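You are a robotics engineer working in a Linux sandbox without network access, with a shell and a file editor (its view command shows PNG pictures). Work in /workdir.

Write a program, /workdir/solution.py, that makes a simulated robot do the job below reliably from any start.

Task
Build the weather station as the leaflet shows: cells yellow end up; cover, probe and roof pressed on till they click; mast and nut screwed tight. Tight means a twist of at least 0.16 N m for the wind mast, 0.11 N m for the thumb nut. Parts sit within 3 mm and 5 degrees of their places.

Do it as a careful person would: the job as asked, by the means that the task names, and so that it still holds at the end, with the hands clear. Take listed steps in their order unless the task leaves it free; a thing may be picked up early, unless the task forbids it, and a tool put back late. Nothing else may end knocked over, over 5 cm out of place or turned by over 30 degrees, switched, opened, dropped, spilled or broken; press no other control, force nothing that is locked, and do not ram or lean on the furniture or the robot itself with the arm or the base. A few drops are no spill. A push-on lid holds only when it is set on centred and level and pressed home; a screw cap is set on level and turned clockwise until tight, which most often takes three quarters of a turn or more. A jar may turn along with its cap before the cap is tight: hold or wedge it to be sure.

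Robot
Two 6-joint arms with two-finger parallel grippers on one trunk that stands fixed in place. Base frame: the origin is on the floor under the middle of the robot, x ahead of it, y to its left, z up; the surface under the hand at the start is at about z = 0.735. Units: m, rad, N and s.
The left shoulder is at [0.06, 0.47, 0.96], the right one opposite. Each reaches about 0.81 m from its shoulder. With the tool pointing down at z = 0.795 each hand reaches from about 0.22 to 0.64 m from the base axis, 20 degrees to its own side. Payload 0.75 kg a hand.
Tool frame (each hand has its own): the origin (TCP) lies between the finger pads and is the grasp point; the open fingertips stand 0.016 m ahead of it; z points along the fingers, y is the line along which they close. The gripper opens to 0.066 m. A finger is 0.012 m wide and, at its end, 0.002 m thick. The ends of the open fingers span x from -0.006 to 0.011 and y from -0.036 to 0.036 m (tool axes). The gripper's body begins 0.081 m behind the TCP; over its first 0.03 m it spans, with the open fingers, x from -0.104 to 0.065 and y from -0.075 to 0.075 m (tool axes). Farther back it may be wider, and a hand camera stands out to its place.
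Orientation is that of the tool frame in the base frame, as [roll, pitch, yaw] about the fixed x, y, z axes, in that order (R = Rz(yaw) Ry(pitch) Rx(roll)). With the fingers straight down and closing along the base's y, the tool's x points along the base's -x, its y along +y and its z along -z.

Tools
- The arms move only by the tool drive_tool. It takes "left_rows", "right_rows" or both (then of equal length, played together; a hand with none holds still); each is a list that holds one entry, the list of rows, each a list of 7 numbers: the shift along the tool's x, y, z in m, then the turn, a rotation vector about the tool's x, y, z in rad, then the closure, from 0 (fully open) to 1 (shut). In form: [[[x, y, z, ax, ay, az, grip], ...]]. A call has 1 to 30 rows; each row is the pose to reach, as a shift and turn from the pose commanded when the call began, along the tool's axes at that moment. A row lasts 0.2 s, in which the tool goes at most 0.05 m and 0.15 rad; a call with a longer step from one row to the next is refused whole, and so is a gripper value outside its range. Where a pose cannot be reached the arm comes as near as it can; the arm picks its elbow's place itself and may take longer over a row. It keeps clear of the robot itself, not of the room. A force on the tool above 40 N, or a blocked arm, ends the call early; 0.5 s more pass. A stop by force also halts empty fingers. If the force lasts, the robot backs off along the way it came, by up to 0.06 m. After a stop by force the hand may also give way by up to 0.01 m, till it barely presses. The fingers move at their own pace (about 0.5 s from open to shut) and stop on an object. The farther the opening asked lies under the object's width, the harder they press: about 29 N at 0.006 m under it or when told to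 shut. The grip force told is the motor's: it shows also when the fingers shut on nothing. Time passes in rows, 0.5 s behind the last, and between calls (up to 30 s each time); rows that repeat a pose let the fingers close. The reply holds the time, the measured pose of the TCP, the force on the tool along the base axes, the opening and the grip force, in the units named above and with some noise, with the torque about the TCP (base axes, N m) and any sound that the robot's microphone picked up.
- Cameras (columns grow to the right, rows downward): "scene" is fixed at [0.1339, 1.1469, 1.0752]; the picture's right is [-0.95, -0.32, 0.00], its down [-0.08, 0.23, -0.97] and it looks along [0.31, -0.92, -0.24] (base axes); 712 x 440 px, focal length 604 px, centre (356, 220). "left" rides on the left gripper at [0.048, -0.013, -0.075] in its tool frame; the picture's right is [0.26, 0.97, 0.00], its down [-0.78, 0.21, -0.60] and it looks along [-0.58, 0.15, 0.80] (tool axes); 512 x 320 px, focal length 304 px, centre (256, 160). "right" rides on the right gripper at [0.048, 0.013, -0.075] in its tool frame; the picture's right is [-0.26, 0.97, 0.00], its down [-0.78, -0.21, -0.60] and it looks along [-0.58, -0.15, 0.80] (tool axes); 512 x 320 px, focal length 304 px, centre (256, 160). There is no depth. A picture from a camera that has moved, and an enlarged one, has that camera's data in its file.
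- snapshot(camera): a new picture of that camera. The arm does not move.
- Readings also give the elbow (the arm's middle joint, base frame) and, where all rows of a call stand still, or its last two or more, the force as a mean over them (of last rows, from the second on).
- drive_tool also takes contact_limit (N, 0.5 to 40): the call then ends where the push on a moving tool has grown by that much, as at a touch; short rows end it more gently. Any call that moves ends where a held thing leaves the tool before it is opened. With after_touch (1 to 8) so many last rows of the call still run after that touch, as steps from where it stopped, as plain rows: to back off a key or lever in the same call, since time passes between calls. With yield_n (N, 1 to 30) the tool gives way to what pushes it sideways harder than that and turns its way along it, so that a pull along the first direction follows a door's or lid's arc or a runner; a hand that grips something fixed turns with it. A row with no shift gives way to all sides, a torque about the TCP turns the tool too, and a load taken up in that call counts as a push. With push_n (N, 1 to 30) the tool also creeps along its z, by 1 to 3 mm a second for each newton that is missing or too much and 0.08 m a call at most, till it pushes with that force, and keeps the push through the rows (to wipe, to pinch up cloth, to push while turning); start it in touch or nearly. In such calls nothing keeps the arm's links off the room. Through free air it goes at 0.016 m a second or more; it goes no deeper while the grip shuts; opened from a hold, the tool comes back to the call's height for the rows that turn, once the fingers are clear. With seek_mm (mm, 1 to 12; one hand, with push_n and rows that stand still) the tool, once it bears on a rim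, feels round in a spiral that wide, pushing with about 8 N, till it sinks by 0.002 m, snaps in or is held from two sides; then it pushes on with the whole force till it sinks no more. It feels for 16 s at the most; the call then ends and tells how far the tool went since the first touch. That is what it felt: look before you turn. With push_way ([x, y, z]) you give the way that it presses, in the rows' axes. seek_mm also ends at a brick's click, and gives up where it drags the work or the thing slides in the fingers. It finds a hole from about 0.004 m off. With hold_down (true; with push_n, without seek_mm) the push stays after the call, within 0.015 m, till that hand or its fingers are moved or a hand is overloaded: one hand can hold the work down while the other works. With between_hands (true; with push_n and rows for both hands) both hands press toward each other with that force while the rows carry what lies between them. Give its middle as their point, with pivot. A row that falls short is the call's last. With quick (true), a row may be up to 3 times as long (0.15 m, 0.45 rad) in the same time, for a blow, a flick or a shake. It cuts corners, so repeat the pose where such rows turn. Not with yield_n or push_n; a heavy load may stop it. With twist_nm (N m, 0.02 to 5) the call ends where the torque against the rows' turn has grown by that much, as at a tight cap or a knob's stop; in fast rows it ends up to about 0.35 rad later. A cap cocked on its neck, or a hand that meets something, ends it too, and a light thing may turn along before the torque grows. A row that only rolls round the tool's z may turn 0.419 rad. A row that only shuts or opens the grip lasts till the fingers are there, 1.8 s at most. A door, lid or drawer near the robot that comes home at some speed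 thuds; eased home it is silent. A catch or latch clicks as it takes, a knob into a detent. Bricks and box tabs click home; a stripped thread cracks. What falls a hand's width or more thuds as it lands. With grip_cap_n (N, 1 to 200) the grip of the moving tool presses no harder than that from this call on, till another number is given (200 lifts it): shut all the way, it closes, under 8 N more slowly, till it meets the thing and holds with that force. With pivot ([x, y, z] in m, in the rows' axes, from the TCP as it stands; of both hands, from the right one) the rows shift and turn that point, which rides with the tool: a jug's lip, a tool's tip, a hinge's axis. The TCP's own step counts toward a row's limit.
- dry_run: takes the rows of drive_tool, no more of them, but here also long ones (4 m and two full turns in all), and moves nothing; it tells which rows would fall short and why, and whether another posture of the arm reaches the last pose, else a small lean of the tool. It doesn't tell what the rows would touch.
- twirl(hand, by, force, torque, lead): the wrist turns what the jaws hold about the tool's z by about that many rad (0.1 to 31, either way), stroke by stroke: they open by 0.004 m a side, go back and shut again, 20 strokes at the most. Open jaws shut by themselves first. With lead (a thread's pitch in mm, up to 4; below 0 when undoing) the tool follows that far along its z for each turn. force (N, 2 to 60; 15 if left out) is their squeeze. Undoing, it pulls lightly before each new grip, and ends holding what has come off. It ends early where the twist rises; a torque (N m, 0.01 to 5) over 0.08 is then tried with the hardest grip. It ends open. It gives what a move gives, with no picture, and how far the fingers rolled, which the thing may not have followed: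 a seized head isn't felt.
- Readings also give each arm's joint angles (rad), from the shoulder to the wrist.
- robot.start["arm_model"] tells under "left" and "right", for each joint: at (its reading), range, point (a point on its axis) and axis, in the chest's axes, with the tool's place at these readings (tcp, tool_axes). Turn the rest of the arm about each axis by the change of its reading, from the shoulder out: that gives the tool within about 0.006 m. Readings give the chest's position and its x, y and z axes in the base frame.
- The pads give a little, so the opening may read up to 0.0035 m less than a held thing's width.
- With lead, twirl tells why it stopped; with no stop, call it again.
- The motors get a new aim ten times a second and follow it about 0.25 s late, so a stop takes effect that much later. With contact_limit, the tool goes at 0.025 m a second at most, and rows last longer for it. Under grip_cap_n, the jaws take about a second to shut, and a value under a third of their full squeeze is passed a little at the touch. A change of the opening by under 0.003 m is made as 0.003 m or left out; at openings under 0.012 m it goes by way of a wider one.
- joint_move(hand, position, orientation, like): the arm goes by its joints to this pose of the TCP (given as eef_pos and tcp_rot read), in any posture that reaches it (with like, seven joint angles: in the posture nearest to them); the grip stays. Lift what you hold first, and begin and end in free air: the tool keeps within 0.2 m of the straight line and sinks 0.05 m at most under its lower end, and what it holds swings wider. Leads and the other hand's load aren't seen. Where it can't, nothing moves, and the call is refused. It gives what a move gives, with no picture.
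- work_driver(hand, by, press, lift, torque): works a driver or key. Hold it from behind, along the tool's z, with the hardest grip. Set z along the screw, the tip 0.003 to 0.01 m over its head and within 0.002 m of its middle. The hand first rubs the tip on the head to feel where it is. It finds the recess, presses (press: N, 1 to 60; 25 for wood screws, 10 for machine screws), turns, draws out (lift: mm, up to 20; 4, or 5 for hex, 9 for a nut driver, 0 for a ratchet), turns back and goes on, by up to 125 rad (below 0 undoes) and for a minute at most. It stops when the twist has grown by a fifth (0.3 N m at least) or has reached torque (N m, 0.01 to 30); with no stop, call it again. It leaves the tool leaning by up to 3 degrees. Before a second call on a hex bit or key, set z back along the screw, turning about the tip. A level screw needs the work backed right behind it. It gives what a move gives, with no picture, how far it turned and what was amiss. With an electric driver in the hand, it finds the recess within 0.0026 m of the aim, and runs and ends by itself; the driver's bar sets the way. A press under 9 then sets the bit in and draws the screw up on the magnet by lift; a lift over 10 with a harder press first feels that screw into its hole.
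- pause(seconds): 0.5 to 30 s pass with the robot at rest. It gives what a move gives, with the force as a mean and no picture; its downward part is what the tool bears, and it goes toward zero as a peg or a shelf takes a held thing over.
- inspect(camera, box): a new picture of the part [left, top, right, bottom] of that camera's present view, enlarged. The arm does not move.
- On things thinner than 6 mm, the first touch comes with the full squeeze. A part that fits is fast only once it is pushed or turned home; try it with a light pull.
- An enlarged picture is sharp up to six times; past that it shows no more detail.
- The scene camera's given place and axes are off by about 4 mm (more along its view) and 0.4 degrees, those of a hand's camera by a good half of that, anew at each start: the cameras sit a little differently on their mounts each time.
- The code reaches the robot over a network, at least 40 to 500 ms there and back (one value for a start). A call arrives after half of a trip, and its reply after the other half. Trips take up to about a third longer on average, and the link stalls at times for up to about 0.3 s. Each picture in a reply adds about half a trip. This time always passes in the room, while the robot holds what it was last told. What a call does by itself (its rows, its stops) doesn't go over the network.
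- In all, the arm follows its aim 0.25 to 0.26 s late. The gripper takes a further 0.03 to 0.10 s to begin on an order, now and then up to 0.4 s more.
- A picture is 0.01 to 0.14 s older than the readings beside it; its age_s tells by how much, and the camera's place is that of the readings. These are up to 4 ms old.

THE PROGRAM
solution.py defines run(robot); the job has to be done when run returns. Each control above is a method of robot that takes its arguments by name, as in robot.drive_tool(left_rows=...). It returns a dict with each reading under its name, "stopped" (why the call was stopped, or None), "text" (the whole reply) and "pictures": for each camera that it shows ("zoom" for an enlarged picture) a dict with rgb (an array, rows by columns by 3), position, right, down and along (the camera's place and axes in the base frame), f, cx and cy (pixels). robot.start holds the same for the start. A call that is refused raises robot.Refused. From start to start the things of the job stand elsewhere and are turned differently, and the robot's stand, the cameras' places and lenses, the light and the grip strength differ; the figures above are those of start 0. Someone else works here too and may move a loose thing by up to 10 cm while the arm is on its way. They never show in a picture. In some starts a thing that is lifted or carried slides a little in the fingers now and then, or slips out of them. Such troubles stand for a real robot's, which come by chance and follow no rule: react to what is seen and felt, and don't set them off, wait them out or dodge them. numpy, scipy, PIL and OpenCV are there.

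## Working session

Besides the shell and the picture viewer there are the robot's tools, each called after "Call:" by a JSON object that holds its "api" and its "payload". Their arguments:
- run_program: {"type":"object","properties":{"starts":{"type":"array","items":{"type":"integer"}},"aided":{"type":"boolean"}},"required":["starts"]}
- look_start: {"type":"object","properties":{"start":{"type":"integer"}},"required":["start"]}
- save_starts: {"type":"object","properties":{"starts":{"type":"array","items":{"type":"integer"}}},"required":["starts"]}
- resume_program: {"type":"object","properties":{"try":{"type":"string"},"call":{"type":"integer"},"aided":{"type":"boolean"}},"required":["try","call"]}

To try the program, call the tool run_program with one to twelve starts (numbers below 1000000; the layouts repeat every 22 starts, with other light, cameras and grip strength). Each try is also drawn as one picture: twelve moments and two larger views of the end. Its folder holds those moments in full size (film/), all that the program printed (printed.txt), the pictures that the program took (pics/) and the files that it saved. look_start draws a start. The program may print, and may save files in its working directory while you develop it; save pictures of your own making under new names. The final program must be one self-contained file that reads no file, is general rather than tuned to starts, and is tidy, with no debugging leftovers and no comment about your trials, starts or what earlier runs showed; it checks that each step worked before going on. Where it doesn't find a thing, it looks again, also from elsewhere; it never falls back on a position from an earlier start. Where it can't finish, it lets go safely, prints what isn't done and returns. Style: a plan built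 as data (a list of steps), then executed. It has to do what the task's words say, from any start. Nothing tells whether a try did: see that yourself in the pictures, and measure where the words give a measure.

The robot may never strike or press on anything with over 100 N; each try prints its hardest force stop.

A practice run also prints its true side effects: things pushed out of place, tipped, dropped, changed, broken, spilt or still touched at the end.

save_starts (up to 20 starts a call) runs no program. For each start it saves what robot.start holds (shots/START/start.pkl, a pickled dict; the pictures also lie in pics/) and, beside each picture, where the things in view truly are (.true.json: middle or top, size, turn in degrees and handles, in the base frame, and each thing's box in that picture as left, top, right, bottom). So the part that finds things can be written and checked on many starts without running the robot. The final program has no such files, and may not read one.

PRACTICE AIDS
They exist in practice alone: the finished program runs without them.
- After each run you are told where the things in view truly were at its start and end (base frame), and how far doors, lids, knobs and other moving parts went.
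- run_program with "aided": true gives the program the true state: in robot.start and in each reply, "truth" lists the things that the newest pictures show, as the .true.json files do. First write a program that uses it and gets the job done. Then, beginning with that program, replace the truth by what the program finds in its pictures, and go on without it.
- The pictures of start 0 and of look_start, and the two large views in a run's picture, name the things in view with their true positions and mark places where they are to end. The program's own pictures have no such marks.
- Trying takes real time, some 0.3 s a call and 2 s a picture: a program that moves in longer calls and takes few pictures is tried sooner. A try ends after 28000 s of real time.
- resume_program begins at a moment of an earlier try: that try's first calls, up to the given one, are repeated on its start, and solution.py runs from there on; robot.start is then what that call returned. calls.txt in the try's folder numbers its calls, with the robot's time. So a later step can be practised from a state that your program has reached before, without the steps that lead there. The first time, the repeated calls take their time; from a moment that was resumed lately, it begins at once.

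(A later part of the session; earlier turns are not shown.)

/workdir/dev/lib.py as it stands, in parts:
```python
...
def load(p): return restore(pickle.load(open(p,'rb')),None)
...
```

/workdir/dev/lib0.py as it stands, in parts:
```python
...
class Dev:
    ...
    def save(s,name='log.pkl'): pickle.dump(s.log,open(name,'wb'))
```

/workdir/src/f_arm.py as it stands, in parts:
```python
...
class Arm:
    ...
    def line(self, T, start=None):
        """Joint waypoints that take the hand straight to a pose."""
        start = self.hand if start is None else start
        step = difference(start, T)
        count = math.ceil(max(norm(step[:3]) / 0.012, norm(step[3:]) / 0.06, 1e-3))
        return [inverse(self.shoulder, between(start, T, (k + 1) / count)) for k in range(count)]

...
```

```bash
cd /workdir && cat src/e_search.py; cat dev/harness.py dev/build.py dev/lib.py dev/t_exp.py dev/plan.py dev/show.py
```

```text
# ------------------------------------------------------------ finding things

VOXEL = 3 * MM
TABLE_AREA = np.array([[0.20, -0.57], [0.80, 0.72]])
# The ways a part may rest: (tip about x, tip about y, yaw steps, degrees that they span).
UPRIGHT, UPSIDE_DOWN = (0, 0, 1, 360), (180, 0, 1, 360)
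RESTS = {
    "cell": [UPRIGHT, (0, 90, 16, 360), UPSIDE_DOWN],
    "cover": [(90, 0, 12, 180), (0, 90, 12, 180), (0, 0, 12, 180)],
    "probe": [UPRIGHT, (0, 90, 16, 180)],
    "louvre": [UPRIGHT, UPSIDE_DOWN],
    "roof": [UPRIGHT, (160, 0, 6, 360)],
    "tube": [UPRIGHT, (0, 90, 12, 180)],
    "funnel": [UPRIGHT, (0, 59, 12, 360), UPSIDE_DOWN],
    "mast": [UPRIGHT, (0, 94, 48, 360)],
    "rotor": [(0, 0, 12, 120), (180, 0, 12, 120)],
    "ring": [UPRIGHT, (0, 40, 6, 360), (0, 90, 4, 180)],
    "vane": [(0, 0, 48, 360), (80, 0, 48, 360), (-80, 0, 48, 360)],
    "nut": [UPRIGHT, (0, 90, 8, 360), UPSIDE_DOWN],
}


def resting(kind, rotation, place):
    """The pose in which a part, turned so, has its middle over `place` and its lowest point at its height."""
    shape = SHAPES[kind]
    middle = rotation @ shape.middle
    return pose(np.asarray(place) - [middle[0], middle[1], (shape.points @ rotation[2]).min()], rotation)


def gather_votes(views, colours, area, heights):
    """For each colour, how much of it the views show at each voxel: arrays by z, y and x."""
    size = tuple(int(n) for n in (area[1] - area[0]) / VOXEL)
    total = np.zeros((len(heights), size[1], size[0], len(colours) + 1), np.float32)
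    for view in views:
        rgb = cv2.GaussianBlur(view.rgb, (0, 0), 0.7) * view.gain
        layers = np.dstack([likeness(rgb, c) * view.free for c in colours] + [view.free]).astype(np.float32)
        lens = np.array([[view.f, 0, view.centre[0] - 0.5], [0, view.f, view.centre[1] - 0.5], [0, 0, 1]])
        for k, z in enumerate(heights):
            M = lens @ inv(view.T)[:3] @ [[VOXEL, 0, area[0, 0]], [0, VOXEL, area[0, 1]], [0, 0, z], [0, 0, 1]]
            depth = (M[2, 0] * np.arange(size[0]) + M[2, 1] * np.arange(size[1])[:, None] + M[2, 2])[..., None]
            weight = np.where(depth > 0.05, 0.09 / (0.03 + depth ** 2), 0).astype(np.float32)
            total[k] += weight * cv2.warpPerspective(layers, M, size, flags=cv2.INTER_LINEAR | cv2.WARP_INVERSE_MAP)
    return {c: total[..., k] / (total[..., -1] + 0.2) for k, c in enumerate(colours)}


@functools.cache
def stencils(kind):
    """For each way of resting: its rotation, and weighted voxels in and around the part."""
    shape, found, chance = SHAPES[kind], [], np.random.default_rng(0)
    low, high = shape.points.min(0) - 9 * MM, shape.points.max(0) + 9 * MM
    cloud = chance.uniform(low, high, (30000, 3))
    gap, groups = shape.distance(cloud), []
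    colours = sorted({p.colour for p in shape.solids} - {"steel"})
    for colour in colours:
        own = np.min([p.distance(cloud) for p in shape.solids if p.colour == colour], 0)
        groups += [(colour, cloud[own < 0.2 * MM][:120 // len(colours)], 1 / len(colours)),
                   (colour, cloud[(gap > 4 * MM) & (own < 9 * MM)][:200 // len(colours)], -1 / len(colours))]
    for about_x, about_y, steps, span in RESTS[kind]:
        for yaw in np.arange(steps) * span / steps:
            R = rot_z(yaw * DEG) @ rot_y(about_y * DEG) @ rot_x(about_x * DEG)
            entries = []
            for colour, points, weight in groups:
                cells = np.round(apply(resting(kind, R, (0, 0, -VOXEL / 2)), points) / VOXEL).astype(int)
                cells = cells[(cells[:, 2] >= 0) & (cells[:, 2] < 25)]
                entries += [(colour, cell, weight / len(cells)) for cell in cells]
            found.append((R, entries))
    return found


def likely_poses(kind, votes, area, mat, count):
    """The poses on the mat or the table at which the votes look most like this part."""
    pad, found = 36, []
    colours = {p.colour for p in SHAPES[kind].solids} - {"steel"}
    padded = {c: np.pad(votes[c], ((0, 0), (pad, pad), (pad, pad))) for c in colours}
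    rows, columns = next(iter(votes.values())).shape[1:]
    places = np.dstack(np.meshgrid(np.arange(columns), np.arange(rows))) * VOXEL + area[0]
    off_mat = mat.shape.distance(apply(inv(mat.T), np.dstack([places, np.full((rows, columns), mat.middle[2])])))
    for lift, allowed in ((0, off_mat > -4 * MM), (3, off_mat < 15 * MM)):
        seeds = np.any([votes[c][lift:lift + 16].max(0) > 0.4 for c in colours], 0)
        v, u = np.nonzero(allowed & ndimage.maximum_filter(seeds, 1 + 2 * int(SHAPES[kind].radius / 3 / VOXEL)))
        index = np.ravel_multi_index((lift, v + pad, u + pad), next(iter(padded.values())).shape)
        for R, entries in stencils(kind) if len(index) else ():
            score = np.zeros(len(index), np.float32)
            for colour, (x, y, z), weight in entries:
                score += weight * padded[colour].ravel()[index + (z * (rows + 2 * pad) + y) * (columns + 2 * pad) + x]
            for _ in range(count):
                best = np.argmax(score)
                ground = mat.T[2, 3] - MAT_THICKNESS + lift * VOXEL
                found.append((float(score[best]), resting(kind, R, np.r_[places[v[best], u[best]], ground])))
                score[np.hypot(v - v[best], u - u[best]) < 7] = -1
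    spots = []
    for score, T in sorted(found, key=lambda item: -item[0]):
        thing = Thing(kind, T)
        spot = next((s for s in spots if norm((s[0].middle - thing.middle)[:2]) < 22 * MM), None)
        if score > 0.12 and spot is None and len(spots) < count:
            spots.append([thing])
        elif score > 0.12 and spot and len(spot) < 4 and all(norm(t.T[2] - T[2]) > 0.002 or
                                                             t.T[:3, 0] @ T[:3, 0] + t.T[:3, 2] @ T[:3, 2] < 0.3 for t in spot):
            spot.append(thing)
    guesses = [thing for spot in spots for thing in spot]
    if kind in ("probe", "mast"):
        guesses.append(Thing(kind, mat.T @ pose(np.array(HOMES[kind][1]) * MM)))
    return guesses


def heights_over_ground(points, mat):
    local = apply(inv(mat.T), points)
    on_mat = (np.abs(local[:, :2]) < mat.shape.points[:, :2].max(0)).all(1)
    return local[:, 2] + np.where(on_mat, 0, MAT_THICKNESS)


def at_home(thing, mat):
    """Whether a part stands in its holder."""
    return thing.kind in HOMES and lean(thing.T) < 15 * DEG \
        and norm(apply(inv(mat.T), thing.T[:3, 3]) - np.array(HOMES[thing.kind][1]) * MM) < 8 * MM


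def on_edge(thing, mat):
    """Whether a part lies across the mat's edge."""
    return np.ptp(heights_over_ground(apply(thing.T, thing.shape.points) * [1, 1, 0], mat)) > 0.8 * MAT_THICKNESS


def resting_belief(thing, mat, shift):
    """A prior for a part that rests where it was last thought to be, give or take `shift`."""
    tip = 0.2 if on_edge(thing, mat) or 0.15 < abs(thing.T[2, 2]) < 0.99 or thing.kind == "vane" else 0.03
    return belief(thing, (shift, shift, 3 * MM), (tip, tip, 0.2))


def grounded_belief(thing, mat):
    """A prior for a part that has been fitted roughly; one that seems to rest squarely is first set so."""
    up = thing.T[2, :3]
    square = np.eye(3)[np.argmax(np.abs(up))] * np.sign(up[np.argmax(np.abs(up))])
    if thing.kind != "cover" and abs(square[2]) < 0.5:
        square = unit(up * [1, 1, 0])
    if on_edge(thing, mat) or thing.kind == "vane" or at_home(thing, mat) or square @ up < math.cos(3.5 * DEG):
        return resting_belief(thing, mat, 2 * MM)
    thing.T = turned(thing.T, swing(thing.T[:3, :3] @ square, UP), thing.middle)
    thing.T[2, 3] -= heights_over_ground(apply(thing.T, thing.shape.points), mat).min()
    return belief(thing, (2 * MM, 2 * MM, 0.8 * MM), (0.003, 0.003, 0.1))


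def best_views(thing, views, count):
    """The views that show most of a thing."""
    points = apply(thing.T, thing.shape.skin[::max(1, len(thing.shape.skin) // 60)])
    worth = [view.shows(view.project(points)).mean() ** 2 * view.f / view.depth(thing.middle)
             if view.depth(thing.middle) > 0.05 else 0 for view in views]
    return [views[i] for i in np.argsort(worth)[::-1][:count] if worth[i] > 0.15 * max(worth)]


def colouring(thing, views, scene):
    """How well the pixels that a thing would cover have its colours, from 0 to 1."""
    shares = {}
    for view in views:
        eye, around = view.T[:3, 3], in_line(view, thing, scene)
        corners = view.project(apply(thing.T, thing.shape.points))
        pixels = np.dstack(np.meshgrid(*np.linspace(corners.min(0), corners.max(0), 22).T)).reshape(-1, 2)
        pixels = pixels[view.shows(pixels)]
        if len(pixels) == 0:
            continue
        pieces, rays = [(p, thing.T) for p in thing.shape.solids] + around, view.rays(pixels)
        entries = np.array([p.entry((eye - T[:3, 3]) @ T[:3, :3], rays @ T[:3, :3]) for p, T in pieces])
        front, rgb = np.where(np.isfinite(entries.min(0)), entries.argmin(0), -1), view.colours(pixels[None])[0]
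        for k, piece in enumerate(thing.shape.solids):
            if piece.colour != "steel":
                shares.setdefault(piece.colour, []).extend(likeness(rgb[front == k], piece.colour))
    means = [np.mean(share) for share in shares.values() if len(share) > 8]
    return float(np.prod(means)) ** (1 / len(means)) if means else 0.0


def openness(cover, views):
    """Above zero if the cover's foot looks open or its head looks shut; None if neither end shows."""
    grid = np.array(list(itertools.product(np.linspace(-17, 17, 9), np.linspace(-8, 8, 5)))) * MM
    signs = []
    for view, (sign, z) in itertools.product(views, ((1, 0.0), (-1, cover.shape.height))):
        points = apply(cover.T, np.c_[grid, np.full(len(grid), z)])
        facing, pixels = -sign * unit(view.T[:3, 3] - points.mean(0)) @ cover.T[:3, 2], view.project(points)
        if facing > 0.25 and view.shows(pixels).all():
            rgb = view.colours(pixels[None])[0]
            if np.median(rgb[:, 2] - rgb[:, 0]) > 5:
                signs.append(sign * math.log(78 / np.percentile(rgb[:, 2], 30)))
    return float(np.mean(signs)) if signs else None


def turn_over(thing):
    """Swaps a part's two ends."""
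    thing.T = turned(thing.T, math.pi * thing.T[:3, 1], thing.middle)


def overlap(a, b):
    """How deep two things reach into each other."""
    if norm(a.middle - b.middle) > a.shape.radius + b.shape.radius:
        return 0.0
    return max(-x.shape.distance(apply(inv(x.T) @ y.T, np.vstack([y.shape.skin, y.shape.middle]))).min()
               for x, y in ((a, b), (b, a)))


def clear_votes(votes, corner, thing):
    """Takes away the votes on, over and under a known thing."""
    taken = np.zeros(next(iter(votes.values())).shape[1:], np.uint8)
    for piece in thing.shape.solids:
        cells = np.round((apply(thing.T, piece.points)[:, :2] - corner) / VOXEL).astype(np.int32)
        cv2.fillConvexPoly(taken, cv2.convexHull(cells), 1)
    for volume in votes.values():
        volume[:, ndimage.maximum_filter(taken, 11 if thing.kind == "leaflet" else 3) > 0] = 0


def rate(thing, views, mat, scene):
    """Fits a guess at a resting part to the views; returns how believable it is, from 0 to 1."""
    views = best_views(thing, views, 7)
    if len(views) < 2 or colouring(thing, views, scene) < 0.2:
        return 0.0
    reaches = (12, 10, 8)[:3 if thing.kind in ("cover", "funnel") else 0] + (6, 4, 2.5, 1.5, 1)
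    support, _ = fit({thing: resting_belief(thing, mat, 8 * MM)}, views, scene, reaches)[thing]
    gap = 0 if at_home(thing, mat) else heights_over_ground(apply(thing.T, thing.shape.skin), mat).min()
    usual = 0.8 if thing.T[2, 2] < -0.5 else 1.0
    return usual * support * colouring(thing, views, scene) / (1 + (gap / (7 * MM)) ** 2)


def search(wanted, views, mat, scene, area=TABLE_AREA):
    """Looks for loose parts, given as {kind: number}, that are not among the things of the scene."""
    colours = sorted({p.colour for kind in wanted for p in SHAPES[kind].solids} - {"steel"})
    heights = mat.T[2, 3] - MAT_THICKNESS + VOXEL * (0.5 + np.arange(28))
    votes = gather_votes(views, colours, area, heights)
    found = []
    for least in (0.55, 0.38, 0.18):
        known = scene + found
        solid = [thing for thing in known if thing.kind not in HOLDERS]
        for thing in solid:
            clear_votes(votes, area[0], thing)
        missing = {kind: number - sum(t.kind == kind for t in found) for kind, number in wanted.items()}
        guesses = [thing for kind, number in missing.items() if number
                   for thing in likely_poses(kind, votes, area, mat, number + 2)]
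        for rating, _, thing in sorted(((rate(t, views, mat, known), k, t) for k, t in enumerate(guesses)), reverse=True):
            if rating > least and missing[thing.kind] and all(overlap(thing, other) < 4 * MM for other in solid):
                missing[thing.kind] -= 1
                thing.rating = rating
                found.append(thing)
                solid.append(thing)
    return found


def balance(views, table):
    """The gains that give the mat, which fills most of the work area, its usual colour."""
    area = np.array(list(itertools.product(np.linspace(0.44, 0.68, 25), np.linspace(-0.35, 0.45, 80), [table])))
    pixels = [view.project(area)[view.shows(view.project(area))] for view in views]
    rgb = np.vstack([view.colours(p[None])[0] / view.gain for view, p in zip(views, pixels) if len(p)])
    usual = np.median(rgb, 0)
    for _ in range(4):
        usual = np.median(rgb[np.linalg.norm(rgb - usual, axis=1) < 0.25 * norm(usual)], 0)
    return (np.array([134, 95, 62]) / usual).astype(np.float32)


def find_board(views, table):
    """Finds the mat, and the base on it."""
    votes = gather_votes(views, ["mat"], TABLE_AREA, [table + MAT_THICKNESS])["mat"][0]
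    labels, count = ndimage.label(ndimage.binary_opening(votes > 0.5, iterations=3))
    if count == 0:
        raise Trouble("the mat is nowhere to be seen")
    cells = np.argwhere(labels == 1 + np.argmax(np.bincount(labels.ravel())[1:]))[:, ::-1]
    corners = cv2.boxPoints(cv2.minAreaRect(cells.astype(np.float32))) * VOXEL + TABLE_AREA[0]
    along = max(corners[1] - corners[0], corners[2] - corners[1], key=norm)
    R = rot_z(heading(along * -np.sign(along[1])))
    mat = Thing("mat", pose(np.r_[corners.mean(0), table + MAT_THICKNESS] - R @ SHAPES["mat"].middle * [1, 1, 0], R))
    fit({mat: belief(mat, 10 * MM, 0.02)}, views, (), (14, 9, 5, 3, 2))
    rated = []
    for yaw in (0, math.pi):
        base = Thing("base", mat.T @ pose(rotation=rot_z(yaw)))
        near = best_views(base, views, 16)
        rated.append((fit({base: belief(base, 10 * MM, 0.02)}, near, (), (12, 8, 5, 3, 2, 1))[base][0], yaw, base))
    support, _, base = max(rated)
    if support < 0.5:
        raise Trouble("the station's base is nowhere to be seen")
    return mat, base


# ==== dev harness
import pickle,base64,time,sys,zlib,traceback
from PIL import Image
np.set_printoptions(suppress=True,precision=2,linewidth=200)
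WANT=dict(cell=2,cover=1,probe=1,louvre=4,roof=1,tube=1,funnel=1,mast=1,rotor=1,ring=1,vane=1,nut=1)
class Proxy:
    def __init__(s,robot,n=0): s._r=robot;s.n=n;s.start=robot.start;s.Refused=robot.Refused;s.log=open('log.txt','w',buffering=1)
    def __getattr__(s,name):
        f=getattr(s._r,name)
        def call(**k):
            s.n+=1;r=f(**k)
            if name not in('snapshot','inspect'):
                extra=[l for l in r['text'].split('\n') if not l.startswith(('clock','left_','right_','chest','left joints','right joints'))]
                o={a:b for a,b in k.items() if not a.endswith('_rows')}
                if extra or r.get('stopped'): say(f'  [{s.n}] {o}',r.get('stopped'),' | '.join(extra)[:400])
            return r
        return call
PX=None
def say(*a):
    t=' '.join(f'{x:.2f}' if isinstance(x,float) else str(x) for x in a)
    if PX: PX.log.write(t+'\n')
    else: print(t)
note=say
def mm(v): return np.round(np.asarray(v)*1e3,1)
def d6(A,B): d=difference(A,B);return f'{mm(d[:3])}mm {np.round(d[3:]/DEG,1)}deg'
def state(b):
    ths=[b.mat,b.base]+b.fixtures+b.built+b.loose
    ix=lambda t:None if t is None else ths.index(t)
    return dict(things=[(t.kind,t.T,{k:v for k,v in t.__dict__.items() if k not in('kind','T','shape')}) for t in ths],fix=[ix(t) for t in b.fixtures],built=[ix(t) for t in b.built],loose=[ix(t) for t in b.loose],
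      arms=[{k:(ix(v) if k=='load' else v) for k,v in a.__dict__.items() if k!='robot'} for a in b.arms],n=PX.n if PX else 0)
def restore(s,robot,cls=None):
    cls=cls or globals().get('Builder',Bench);b=cls.__new__(cls);ths=[Thing(k,T) for k,T,_ in s['things']]
    for t,(_,_,e) in zip(ths,s['things']): t.__dict__.update(e)
    b.mat,b.base=ths[:2];b.fixtures,b.built,b.loose=[[ths[i] for i in s[k]] for k in('fix','built','loose')];b.chance=np.random.default_rng(0);b.arms=[]
    for d in s['arms']:
        a=Arm.__new__(Arm);a.__dict__.update(d);a.robot=robot;a.load=None if d['load'] is None else ths[d['load']];b.arms.append(a)
    return b
def checkpoint(b,tag=''):
    pickle.dump(state(b),open(f'ck{PX.n}.pkl','wb'));say(f'== checkpoint {PX.n} {tag} t={time.time()-T0:.0f}')
T0=time.time()
def overlay(v,ths,scene,g=.65):
    im=(255*(np.clip(v.rgb*v.gain,0,255)/255.)**g).astype(np.uint8)
    for th in ths:
        if v.depth(th.middle)<.03:continue
        P,N,I=outline(v,th,in_line(v,th,scene),70 if th.kind!='base' else 300)
        for u in v.project(P): cv2.circle(im,(int(u[0]*16-8),int(u[1]*16-8)),14,(0,255,0) if th is ths[0] else (255,0,255),-1,shift=4)
    return im
def keep(tag,views,ths,scene):
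    ims=[cv2.resize(overlay(v,ths,scene),(640,400),interpolation=cv2.INTER_AREA) for v in views]
    Image.fromarray(np.hstack(ims)).save(f'o{PX.n:04d}_{tag}.jpg',quality=88)
    pickle.dump(([(cv2.imencode('.png',v.rgb)[1],v.f,v.centre,v.T,np.packbits(v.free),v.gain) for v in views],[(t.kind,t.T,round(t.shape.solids[0].points[:,1].min()*2e3) if t.kind=='hand' else None) for t in ths+[t for t in scene if t not in ths]],len(ths)),open(f'o{PX.n:04d}_{tag}.pkl','wb'))
def begin(robot):
    global PX
    if CK:
        s=pickle.loads(zlib.decompress(base64.b64decode(CK)));PX=Proxy(robot,s['n']);return restore(s,PX)
    PX=Proxy(robot);b=globals().get('Builder',Bench)(PX);b.take_stock(WANT);say('found',len(b.loose),[(t.kind,round(t.rating,2)) for t in b.loose if t.rating<.5]);checkpoint(b,'stock');return b
# usage: build.py tail.py [checkpoint.pkl]   |  build.py final
import sys,glob,base64,zlib
s=''.join(open(f).read() for f in sorted(glob.glob('src/*.py')))
if sys.argv[1]!='final':
    ck=base64.b64encode(zlib.compress(open(sys.argv[2],'rb').read())).decode() if len(sys.argv)>2 else ''
    s+=open('dev/harness.py').read()+f'CK={ck!r}\n'+open(sys.argv[1]).read()
compile(s,'solution.py','exec');open('solution.py','w').write(s);print(len(s.splitlines()),'lines')
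import sys,glob,pickle,time;sys.path.insert(0,'dev')
from sheet import *
for f in sorted(glob.glob('src/*.py')):exec(compile(open(f).read(),f,'exec'))
exec(compile(open('dev/harness.py').read(),'harness','exec'))
def draw(v,ths,scene=None,g=.6): return overlay(v,ths,scene or ths,g)
def kind_of(t): return t['name'].split()[-1]
def load(p): return restore(pickle.load(open(p,'rb')),None)
def layout(st):
    b=load('runs/013_start1/ck83.pkl')
    if st in(1,3): return load(f'runs/013_start{st}/ck83.pkl')
    V,m,bs,tr=pickle.load(open(f'dev/v{st}.pkl','rb'));b.mat.T=m;b.base.T=bs
    for f in b.fixtures:f.T=m
    b.loose=[Thing(k,T) for k,T in pickle.load(open(f'dev/f{st}.pkl','rb'))];return b
def kept(p):
    vs,ts,n=pickle.load(open(p,'rb'));V=[]
    for png,f,c,T,free,g in vs:
        v=View(cv2.imdecode(png,1),f,c,T);v.free=np.unpackbits(free)[:v.free.size].reshape(v.free.shape)>0;v.gain=g;V.append(v)
    S=[Thing(k,T,hand_shape(abs(w)) if k=='hand' else LIMB if k=='limb' else None) for k,T,w in ts];return V,S[:n],S
class A:pass
def descend(b,arm,step,heights,pace=.1):
    for h in heights:
        r=arm.slide(b.over(arm,step,h*MM),pace,free=False)
        say(' to',h,'at',mm(b.offset(arm,step)),'F',arm.force,'w',mm(arm.width))
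def run(robot):
    b=begin(robot)
    for step in PLAN[:2]:
        hold=b.fetch(step);arm=hold.arm;checkpoint(b,'hover')
        b.measure_load(arm,step);say('offset',mm(b.offset(arm,step)))
        for h in (step.travel+8,step.travel+3):
            T=b.over(arm,step,h*MM);arm.slide(T);say('first',mm(b.offset(arm,step)))
            for k in range(6):
                if norm(b.offset(arm,step)[:2])<.4*MM:break
                arm.slide(T);say('  again',mm(b.offset(arm,step)))
        checkpoint(b,'aligned')
        descend(b,arm,step,[step.travel-3,step.travel-8,10,4,0,-2,-4])
        th=arm.load;b.let_go(hold);b.loose.remove(th);b.built.append(th)
        w=b.other(arm);v=[w.look(th.middle,.04),arm.look()];T=th.T.copy()
        say('after',fit({th:belief(th,4*MM,.02)},v,b.things(),(5,3,2,1))[th],mm(apply(inv(b.seat(step)),th.T[:3,3])));keep('done',v,[th,b.base],b.things())
        checkpoint(b,'done')
exec(open('dev/lib.py').read())
for st in map(int,sys.argv[1:]):
    b=layout(st);out=[];t0=time.time()
    for step in PLAN:
        host=[t for t in [b.base]+b.built if t.kind==step.host][0];S=host.T@pose(np.array(step.place)*MM)
        th=min((t for t in b.loose if t.kind==step.part),key=lambda t:norm(t.middle-S[:3,3]));txt=step.part
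        for leg in range(4):
            rooms={a:b.room(a,th,alone=True) for a in b.arms}
            start=Site(th,rooms);goal=Site(th.at(S),rooms,step.travel*MM+HOVER,FIRST_TURN*(step.finish=='screw'),True)
            try: h,site=first_leg(start,goal,lambda:b.stages(th,rooms));arm,style=h.arm,h.style
            except Trouble: txt+=f' FAIL({len(start.holds)},{len(goal.holds)})';break
            txt+=f" {arm.name[0]}{style.tilt/DEG:.0f}{'r'*bool(style.roll)}{'E'*style.endwise}{'L'*bool(style.along)}{'^'*int(h.away[2]==LIFT)}({start.holds[arm,style].cost:.1f}+{site.holds[arm,style].cost:.1f})"
            if site is goal:break
            g=inv(th.T)@start.holds[arm,style].hand;th.T=site.holds[arm,style].hand@inv(g) if step.part in('rotor','vane') else site.thing.T;txt+='>'
        th.T=S;b.loose.remove(th);b.built.append(th);out.append(txt)
    print(st,f'{time.time()-t0:.0f}s',' | '.join(out),flush=True)
# show.py run pattern... -> pics/a.png (one row per overlay file)
import sys,glob,numpy as np
from PIL import Image,ImageDraw
run=glob.glob(f'runs/{sys.argv[1]}*')[0];fs=sorted(f for p in sys.argv[2:] for f in glob.glob(f'{run}/o*{p}*.jpg'))
tiles=[]
for f in fs:
    a=Image.open(f)
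    for k in range(a.width//640):
        t=a.crop((640*k,0,640*k+640,400));ImageDraw.Draw(t).text((4,4),f.split('/')[-1][:-4],fill=(255,0,255));tiles.append(t)
cols=3 if len(tiles)<=9 else 4;w=560 if cols==3 else 450;h=w*5//8;rows=-(-len(tiles)//cols)
out=Image.new('RGB',(w*min(cols,len(tiles)),h*rows))
for i,t in enumerate(tiles):out.paste(t.resize((w,h),Image.LANCZOS),(i%cols*w,i//cols*h))
out.save('pics/a.png');print(len(tiles),'tiles')
```

```bash
cd /workdir && ls runs/ && for r in runs/00[2-6]* runs/009* runs/01[0-2]*; do echo $r $(ls $r | tr '\n' ' '); done; cat dev/e3.py; cat runs/015_start3/log.txt | cut -c1-200
```

```text
002_start0
003_start0
004_start0
004_start1
005_start0
006_start0
007_start1
008_start0
008_start11
008_start14
008_start16
008_start18
008_start2
008_start7
009_start1
009_start7
010_start1
011_start1
012_start1
013_start1
013_start3
014_start3
015_start3
runs/002_start0 calls.txt film film.png pics printed.txt solution.py
runs/003_start0 calls.txt film film.png pics printed.txt solution.py
runs/004_start0 calls.txt film film.png log.pkl pics printed.txt sfm.pkl solution.py
runs/004_start1 calls.txt film film.png log.pkl pics printed.txt sfm.pkl solution.py
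runs/005_start0 calls.txt film film.png pics printed.txt solution.py
runs/006_start0 calls.txt film film.png log.pkl out.pkl pics printed.txt solution.py
runs/009_start1 calls.txt film film.png log.pkl pics printed.txt solution.py
runs/009_start7 calls.txt film film.png log.pkl pics printed.txt solution.py
runs/010_start1 calls.txt film film.png pics printed.txt solution.py
runs/011_start1 calls.txt film film.png log.pkl pics printed.txt solution.py
runs/012_start1 calls.txt film film.png log.pkl pics printed.txt solution.py
def run(robot):
    import time
    np.set_printoptions(suppress=True,precision=2,linewidth=150)
    arms=[Arm(robot,h) for h in HANDS];views=survey(arms)
    dump('raw.pkl',views)
    t=time.time();X=calibrate(arms,views);print(len(X),time.time()-t)
    for a in arms:print(np.degrees(a.errors[:5]),a.errors[5:8]*1e3,np.degrees(a.errors[8:]))
    dump('survey.pkl',views);pickle.dump(dict(X=X,truth=robot.start.get('truth'),errors=[a.errors for a in arms],mount=[a.mount for a in arms],sh=[a.shoulder for a in arms]),open('cal.pkl','wb'))
    out=[]
    things=[(t['name'],np.array(t['centre']),max(t['size'])) for t in robot.start['truth']]
    mast=[c for n,c,s in things if n=='wind mast'][0];b=mast*[1,1,0]+[0,.225,.78]
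    things+=[('temp',b+[0,.11,0],.04),('holder',b+[0,.035,.01],.05),('wind',b+[0,-.035,0],.04),('rain',b+[0,-.11,0],.05),('foot',mast-[0,0,.075],.05),('tip',mast+[0,0,.07],.04),('rack',b+[.09,.26,-.03],.1),('peg',b+[.105,-.176,-.03],.04)]
    for a in arms:
        for n,c,sz in sorted(things,key=lambda t:t[1][1]):
            if (c[1]>b[1]-.05)!=(a.name=='left'):continue
            a0=heading(c-a.shoulder)
            for az,tl in ((-.7,.35),(.7,.35),(0,-.15)):
                R=pointing(a0+az,tl);ray=R@a.mount[:3,:3]@unit([0,-.25,1])
                for d in np.arange(.15,.5,.01):
                    T=pose(c-d*ray-R@a.mount[:3,3],R)
                    if T[2,3]>.965 and joint_margin(a.joints(T))>0:
                        a.go(T,2);v=a.zoom(c,max(sz*.6,.022));v.tag=n;out.append(v);break
        a.go(pose([.25,a.shoulder[1],1.08],pointing(0)))
    L,R=arms
    for a,o,sg in ((L,R,1),(R,L,-1)):
        o.go(pose([.33,-sg*.15,1.1],pointing(sg*90*DEG,45*DEG)))
        for g in (0,.75):
          a.closure=g
          for az in (0,-45,-90):
            a.go(pose([.33,sg*.14,1.0],pointing(sg*az*DEG)),3)
            for v in (o.look(),o.zoom(a.read[:3,3],.03)):
                v.tag='grip';v.other=(a.hand_at(a.q,a.errors),a.width);out.append(v)
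        for g in (0,.2,.4,.6,.8,.95):
            a.closure=g;a.play([a.aim]*4);v=a.look();v.tag='own';out.append(v)
        a.closure=0
        a.go(pose([.25,a.shoulder[1],1.08],pointing(0)));o.go(pose([.25,o.shoulder[1],1.08],pointing(0)))
    dump('close.pkl',out)
examine cell (0.9328859060402684, 139) 0.81 [-1.1 -2.  -0.7]mm [-0.7  0.5  0.9]deg
hold left 20.00 Style(tilt=0.3490658503988659, roll=0, span=14, low=36, azimuth=None, along=None, endwise=False) 0.14 direct
pre (0.868421052631579, 66) 0.73 [-0.1  0.1  0.3]mm [ 0.1  0.1 -0. ]deg
near [ 0.6  4.7 -0.9] [-0.6  0.2  0.3]
at [-0.7  1.  -2.4] [-0.6 -0.3 -0.5] [-0.6 -0.4 -0.5]mm [ 0.1  0.1 -0.2]deg
width 12.70 14 [-0.5 -0.1 -0.5]mm [ 0.1  0.1 -0.1]deg
lifted 12.70
== checkpoint 100 hover t=42
measure (0.865546218487395, 103) (0.8493150684931506, 62) in hand [-0.6  0.3  0. ]mm [-0.7 -0.4 -0.1]deg base [-0.5  0.3 -0.2]mm [ 0. -0. -0.]deg host [-0.5  0.3 -0.2]mm [ 0. -0. -0.]deg
offset [-1.7  1.  43.6]
first [-2.   0.5 39.7]
  again [-0.9  0.7 43.7]
  again [-0.8 -0.2 37.5]
  again [-0.   1.7 40.9]
  again [ 2.2  1.4 45.1]
  again [-1.2 -0.2 37.5]
  again [ 0.1 -0.8 40.2]
first [-0.4 -1.1 33.5]
  again [-0.8  0.7 36.3]
  again [-0.6  0.6 36.3]
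  again [ 0.2 -0.9 33.1]
  again [ 0.6 -0.  34.4]
  again [ 1.3  1.8 36.7]
  again [ 0.4  1.8 37.1]
== checkpoint 122 aligned t=88
 to 29 at [ 0.2  1.4 33.1] F [-9.7  7.3  4.5] w 12.70
 to 24 at [ 0.6  2.1 33. ] F [-3.2  2.5  9.8] w 12.70
 to 10 at [ 0.9 -0.  14.9] F [-0.4 -0.4  4.8] w 12.70
 to 4 at [ 1.  -0.2  5.3] F [-13.6   8.    1.4] w 12.70
 to 0 at [1.2 0.1 3.6] F [-2.   1.1  3.8] w 12.70
 to -2 at [ 1.1 -0.   0.8] F [-1.7  0.   3.3] w 12.70
 to -4 at [ 1.1 -0.2 -0.2] F [ 0.8 -1.4  4.8] w 12.70
after (0.9154929577464789, 65) [ 0.1 -1.8 -0.4]
== checkpoint 133 done t=131
examine cell (0.9194630872483222, 137) 0.80 [-0.1 -1.6 -1. ]mm [-0.7  0.1  3.1]deg
hold left 20.00 Style(tilt=0.3490658503988659, roll=0, span=14, low=36, azimuth=None, along=None, endwise=False) 0.14 direct
pre (0.8552631578947368, 65) 0.61 [-0.1 -0.1  0.4]mm [-0.   0.1  0. ]deg
near [-0.6  0.8 -1.2] [ 0.4 -0.9 -0. ]
at [ 0.9  0.6 -0.8] [-0.4 -0.4  0.6] [-0.4 -0.4  0.6]mm [-0.1  0.1  0.1]deg
width 13.00 14 [-0.6 -0.3  0.5]mm [-0.1  0.1  0.1]deg
lifted 13.00
== checkpoint 151 hover t=177
measure (0.8333333333333334, 85) (0.9506172839506173, 77) in hand [ 0.6  0.5 -0.6]mm [-0.6  0.6  0.3]deg base [-0.2  0.  -0.1]mm [-0.  0.  0.]deg host [-0.2  0.  -0.1]mm [-0.  0.  0.]deg
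offset [-3.4  0.4 50. ]
first [-1.5  0.2 39.5]
  again [-1.6  1.4 40.9]
  again [-2.   0.6 39.4]
  again [-0.7 -0.2 39.5]
  again [-0.2  0.  39.8]
first [-0.2 -1.1 33.2]
  again [ 0.2 -1.  34.7]
  again [ 1.1  0.6 36.9]
  again [ 1.1 -0.4 35.3]
  again [ 1.1 -0.4 34.8]
  again [ 1.1 -0.4 34.8]
  again [ 0.4  0.7 34.8]
== checkpoint 169 aligned t=215
 to 29 at [-0.2 -0.9 29.7] F [0.9 0.1 4.5] w 13.10
 to 24 at [-0.7 -0.8 24.2] F [ 2.4 -0.8  4.8] w 13.10
 to 10 at [-0.2 -0.9 11.2] F [ 1.3 -1.9  5. ] w 13.10
 to 4 at [-0.2 -1.1  5.8] F [ 0.5 -0.4  4.1] w 13.10
 to 0 at [ 0.1 -1.2  2.1] F [-1.8  0.5  4.3] w 13.10
 to -2 at [-0.1 -1.   0.2] F [ 1.4 -1.2  4.9] w 13.10
 to -4 at [ 0.1 -1.2 -0.8] F [ 3.1 -2.3  5.2] w 13.10
after (0.9384615384615385, 61) [-0.7 -1.7  0.6]
== checkpoint 180 done t=258
```

View /workdir/start0/pics/000_scene.png

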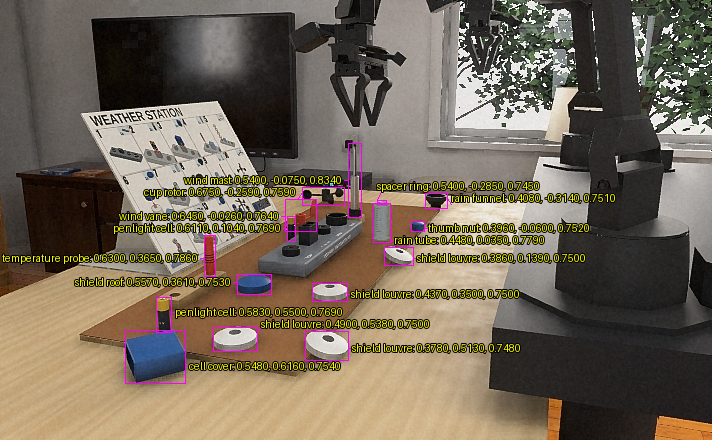

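```bash
cd /workdir && for r in 006_start0 011_start1 012_start1; do echo == $r; awk '/^def run/,0' runs/$r/solution.py | cut -c1-220; done; tail -n 30 runs/012_start1/calls.txt | cut -c1-200 | head -5
```

```text
== 006_start0
def run(robot):
    D=Dev(robot); out=[]
    h='left'; cmd=list(D.pose(h))
    def rows(ps,g=0):
        rs=[[*(cmd[1].T@(p-cmd[0])),*Rot.from_matrix(cmd[1].T@R).as_rotvec(),g] for p,R in ps]
        cmd[:]=ps[-1]
        return D.call('drive_tool',**{h+'_rows':[rs]})
    def goq(q,n=1,tag=''):
        q0=ik(h,*cmd); r=rows([fk(h,q0+(q-q0)*(i+1)/n) for i in range(n)])
        out.append((tag,r['clock'],q,ik(h,*D.pose(h)),r[h+'_ft_force'],r[h+'_torque']))
    print(ik(h,*D.pose(h)),D.r[h+'_joint angles'])
    for p,t in (([.40,.35,.88],0),([.54,.05,.93],.8)):
        q=ik(h,np.array(p),ori(D.az(h,p),t))
        if t: goq(ik(h,np.array([.45,.2,1.02]),ori(D.az(h,p),.4)),12,'move')
        goq(q,12,'move')
        for i in range(4): goq(q,1,'hold')
        for k in list(range(1,9))+list(range(7,-9,-1))+list(range(-7,1)): goq(q+k*.003,1,'stair')
        for a0,n in ((.02,8),(.02,14),(.015,8)):
            r=rows([fk(h,q+a0*S*(1-i/n)*(-1)**i) for i in range(n+1)])
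            out.append(('dith',r['clock'],q,ik(h,*D.pose(h)),r[h+'_ft_force'],r[h+'_torque']))
            goq(q+.02,2,'off')
            r=rows([fk(h,q+a0*S*(1-i/n)*(-1)**i) for i in range(n+1) for _ in (0,1)])
            out.append(('dith2',r['clock'],q,ik(h,*D.pose(h)),r[h+'_ft_force'],r[h+'_torque']))
            goq(q+.02,2,'off')
    goq(ik(h,np.array([.45,.2,1.02]),ori(D.az(h,p),.4)),12,'move')
    goq(ik(h,np.array([.2,.3,.9]),ori(0,0)),16,'move')
    for g in (0,.25,.5,.75,1):
        r=rows([tuple(cmd)]*3,g); print(g,r['left_width'],r['left_grip_force']); D.call('snapshot',camera='left')
    pickle.dump(out,open('out.pkl','wb')); D.save()
== 011_start1
def run(robot):
    arms=[Arm(robot,h) for h in HANDS];log=[]
    L,R=arms;a=L
    R.go(pose([.25,-.45,1.08],pointing(0)))
    for p,az,t,k_ in (((.54,.15,.87),-60,40,{}),((.54,.15,.87),-60,40,dict(yield_n=30)),((.54,.15,.87),-60,40,dict(contact_limit=30)),((.58,.03,.87),-45,42,dict(yield_n=30)),((.35,.3,.86),10,20,dict(yield_n=30))):
        rng=np.random.default_rng(0)
        a.go(pose(np.r_[p[:2],1.03],pointing(az*DEG,t*DEG)));a.go(pose(p,pointing(az*DEG,t*DEG)))
        c0=inverse(a.shoulder,a.aim);c=c0.copy();d=np.ones(6);rows=[]
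        for k in range(44):
            d=np.where(abs(c-c0)>[.012,.028,.018,.018,.018,.018],-np.sign(c-c0),d)
            if k%7!=6:c=c+d*rng.choice([.5,1,2,4,8],6)*1e-3*[.7,1.5,1,1,1,1]
            a.play([forward(a.shoulder,c)]*2,**k_);rows.append(np.r_[c,a.q,a.r[a.name+'_ft_force']])
        if 'yield_n' in k_ and len(log)==1:print(a.r['text'])
        log.append(np.array(rows));a.go(pose(np.r_[p[:2],1.03],pointing(az*DEG,t*DEG)))
    pickle.dump(log,open('log.pkl','wb'))
== 012_start1
def run(robot):
    arms=[Arm(robot,h) for h in HANDS];log=[]
    L,R=arms;a=L
    R.go(pose([.25,-.45,1.08],pointing(0)))
    p,az,t=(.54,.15,.87),-60,40
    rng=np.random.default_rng(0)
    a.go(pose(np.r_[p[:2],1.03],pointing(az*DEG,t*DEG)));a.go(pose(p,pointing(az*DEG,t*DEG)))
    c0=inverse(a.shoulder,a.aim);c=c0.copy()
    for k in range(24):
        if k<16: c=c+np.r_[0,0,0,rng.choice([-4,-2,2,4],3)]*1e-3;a.play([forward(a.shoulder,c)]*2)
        else: a.play([shifted(a.aim,rng.normal(size=3)*.001)]*2);c=inverse(a.shoulder,a.aim)
        v=a.look();log.append(np.r_[c,a.q,v.q,np.delete(a.r['left_joint angles'],2)])
    pickle.dump(np.array(log),open('log.pkl','wb'))
22 20.5 s drive_tool
23 20.7 s snapshot
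24 21.8 s drive_tool
25 22.0 s snapshot
26 23.1 s drive_tool
```

```bash
cd /workdir && cat > /tmp/p.py <<'E'
import pickle,numpy as np
from PIL import Image,ImageDraw
log=pickle.load(open('runs/011_start1/log.pkl','rb'))
W,H=260,230
im=Image.new('RGB',(W*6,H*3),'white');d=ImageDraw.Draw(im)
for r,k in enumerate((0,3,4)):
    L=log[k]
    for j in range(6):
        c=(L[:,j]-L[0,j])*1e3;q=(L[:,6+j]-L[0,j])*1e3
        for v,col in((c,'blue'),(q,'red')):
            d.line([(j*W+5+i*5.6,r*H+H/2-x*2.8) for i,x in enumerate(v)],fill=col)
            for i,x in enumerate(v): d.ellipse([j*W+4+i*5.6,r*H+H/2-x*2.8-1,j*W+6+i*5.6,r*H+H/2-x*2.8+1],fill=col)
        d.rectangle([j*W,r*H,j*W+W,r*H+H],outline='grey')
im.save('pics/a.png')
np.set_printoptions(suppress=True,precision=1,linewidth=200)
L=pickle.load(open('runs/012_start1/log.pkl','rb'));print(np.c_[L[:,:6]-L[0,:6],L[:,6:12]-L[0,:6]]*1e3)
E
python3 /tmp/p.py
```

```text
[[  0.    0.    0.    0.    0.    0.   -0.  -12.8  -6.7  17.3   1.3 -17.7]
 [  0.    0.    0.   -2.   -2.   -4.   -0.2 -11.8  -6.5  16.1   0.4 -16.5]
 [  0.    0.    0.   -6.   -6.   -8.    0.1  -6.3  -7.2  12.2   2.4 -16.4]
 [  0.    0.    0.   -2.   -4.   -4.    0.3  -6.4  -7.7  13.4  -0.3 -15.3]
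 [  0.    0.    0.    0.   -2.    0.    0.4  -6.5  -6.8   9.9  -2.9  -8.9]
 [  0.    0.    0.    2.    0.    2.    0.1  -6.8  -6.5  11.5  -0.   -5.1]
 [  0.    0.    0.    4.    4.    0.    0.2  -6.9  -6.1   9.   -0.4   1. ]
 [  0.    0.    0.    8.    6.   -4.    0.4  -2.7  -6.8  21.8   5.1 -12.3]
 [  0.    0.    0.    6.   10.   -2.    0.4  -2.7  -6.8  21.8   5.1 -12.3]
 [  0.    0.    0.    2.   14.    0.    0.2  -2.9  -6.5  15.   12.8  -5.8]
 [  0.    0.    0.    6.   10.   -4.    0.3  -2.8  -6.2  11.5  13.6   0.6]
 [  0.    0.    0.   10.    6.   -2.    0.6  -2.6  -6.8  13.9   9.   -1.5]
 [  0.    0.    0.    6.    4.   -4.    0.8  -2.7  -6.6  13.7   9.1  -1.1]
 [  0.    0.    0.    4.    2.   -8.    0.4  -0.7  -6.1  19.4   7.4 -21.5]
 [  0.    0.    0.    0.   -2.  -12.    0.4  -0.9  -5.5  18.8   5.  -23.3]
 [  0.    0.    0.    2.    0.  -10.    0.5  -1.1  -4.5  18.3   3.7 -20.9]
 [  1.    3.5  -3.4   1.4   0.6  -8.7   0.2  -1.3  -4.6  23.    4.1 -26. ]
 [ -0.7   1.3  -0.4   1.3  -1.1  -9.6  -0.   -1.2  -4.8  23.2   4.1 -26.4]
 [ -2.1  -0.7   3.9  -0.7  -3.6  -8.1   0.2  -1.5  -4.2  19.    3.1 -22.5]
 [ -1.2  -0.2   1.6   0.9  -1.7  -9.4   0.2  -1.5  -4.2  19.    3.1 -22.5]
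 [ -2.   -3.1   3.8   2.2  -1.7 -11.5   0.2  -1.5  -4.2  19.    3.1 -22.5]
 [ -3.   -0.3  -7.1  12.1   3.7 -23.6  -0.4  -0.8  -5.8  27.5   5.2 -32.9]
 [ -0.2   1.6 -11.7  13.7   7.2 -23.8  -0.3  -0.8  -9.2  30.3   8.9 -36.4]
 [  2.3  -4.4  -8.3  15.4  10.6 -24.2  -0.6  -1.   -9.7  34.9  14.5 -38.4]]
```

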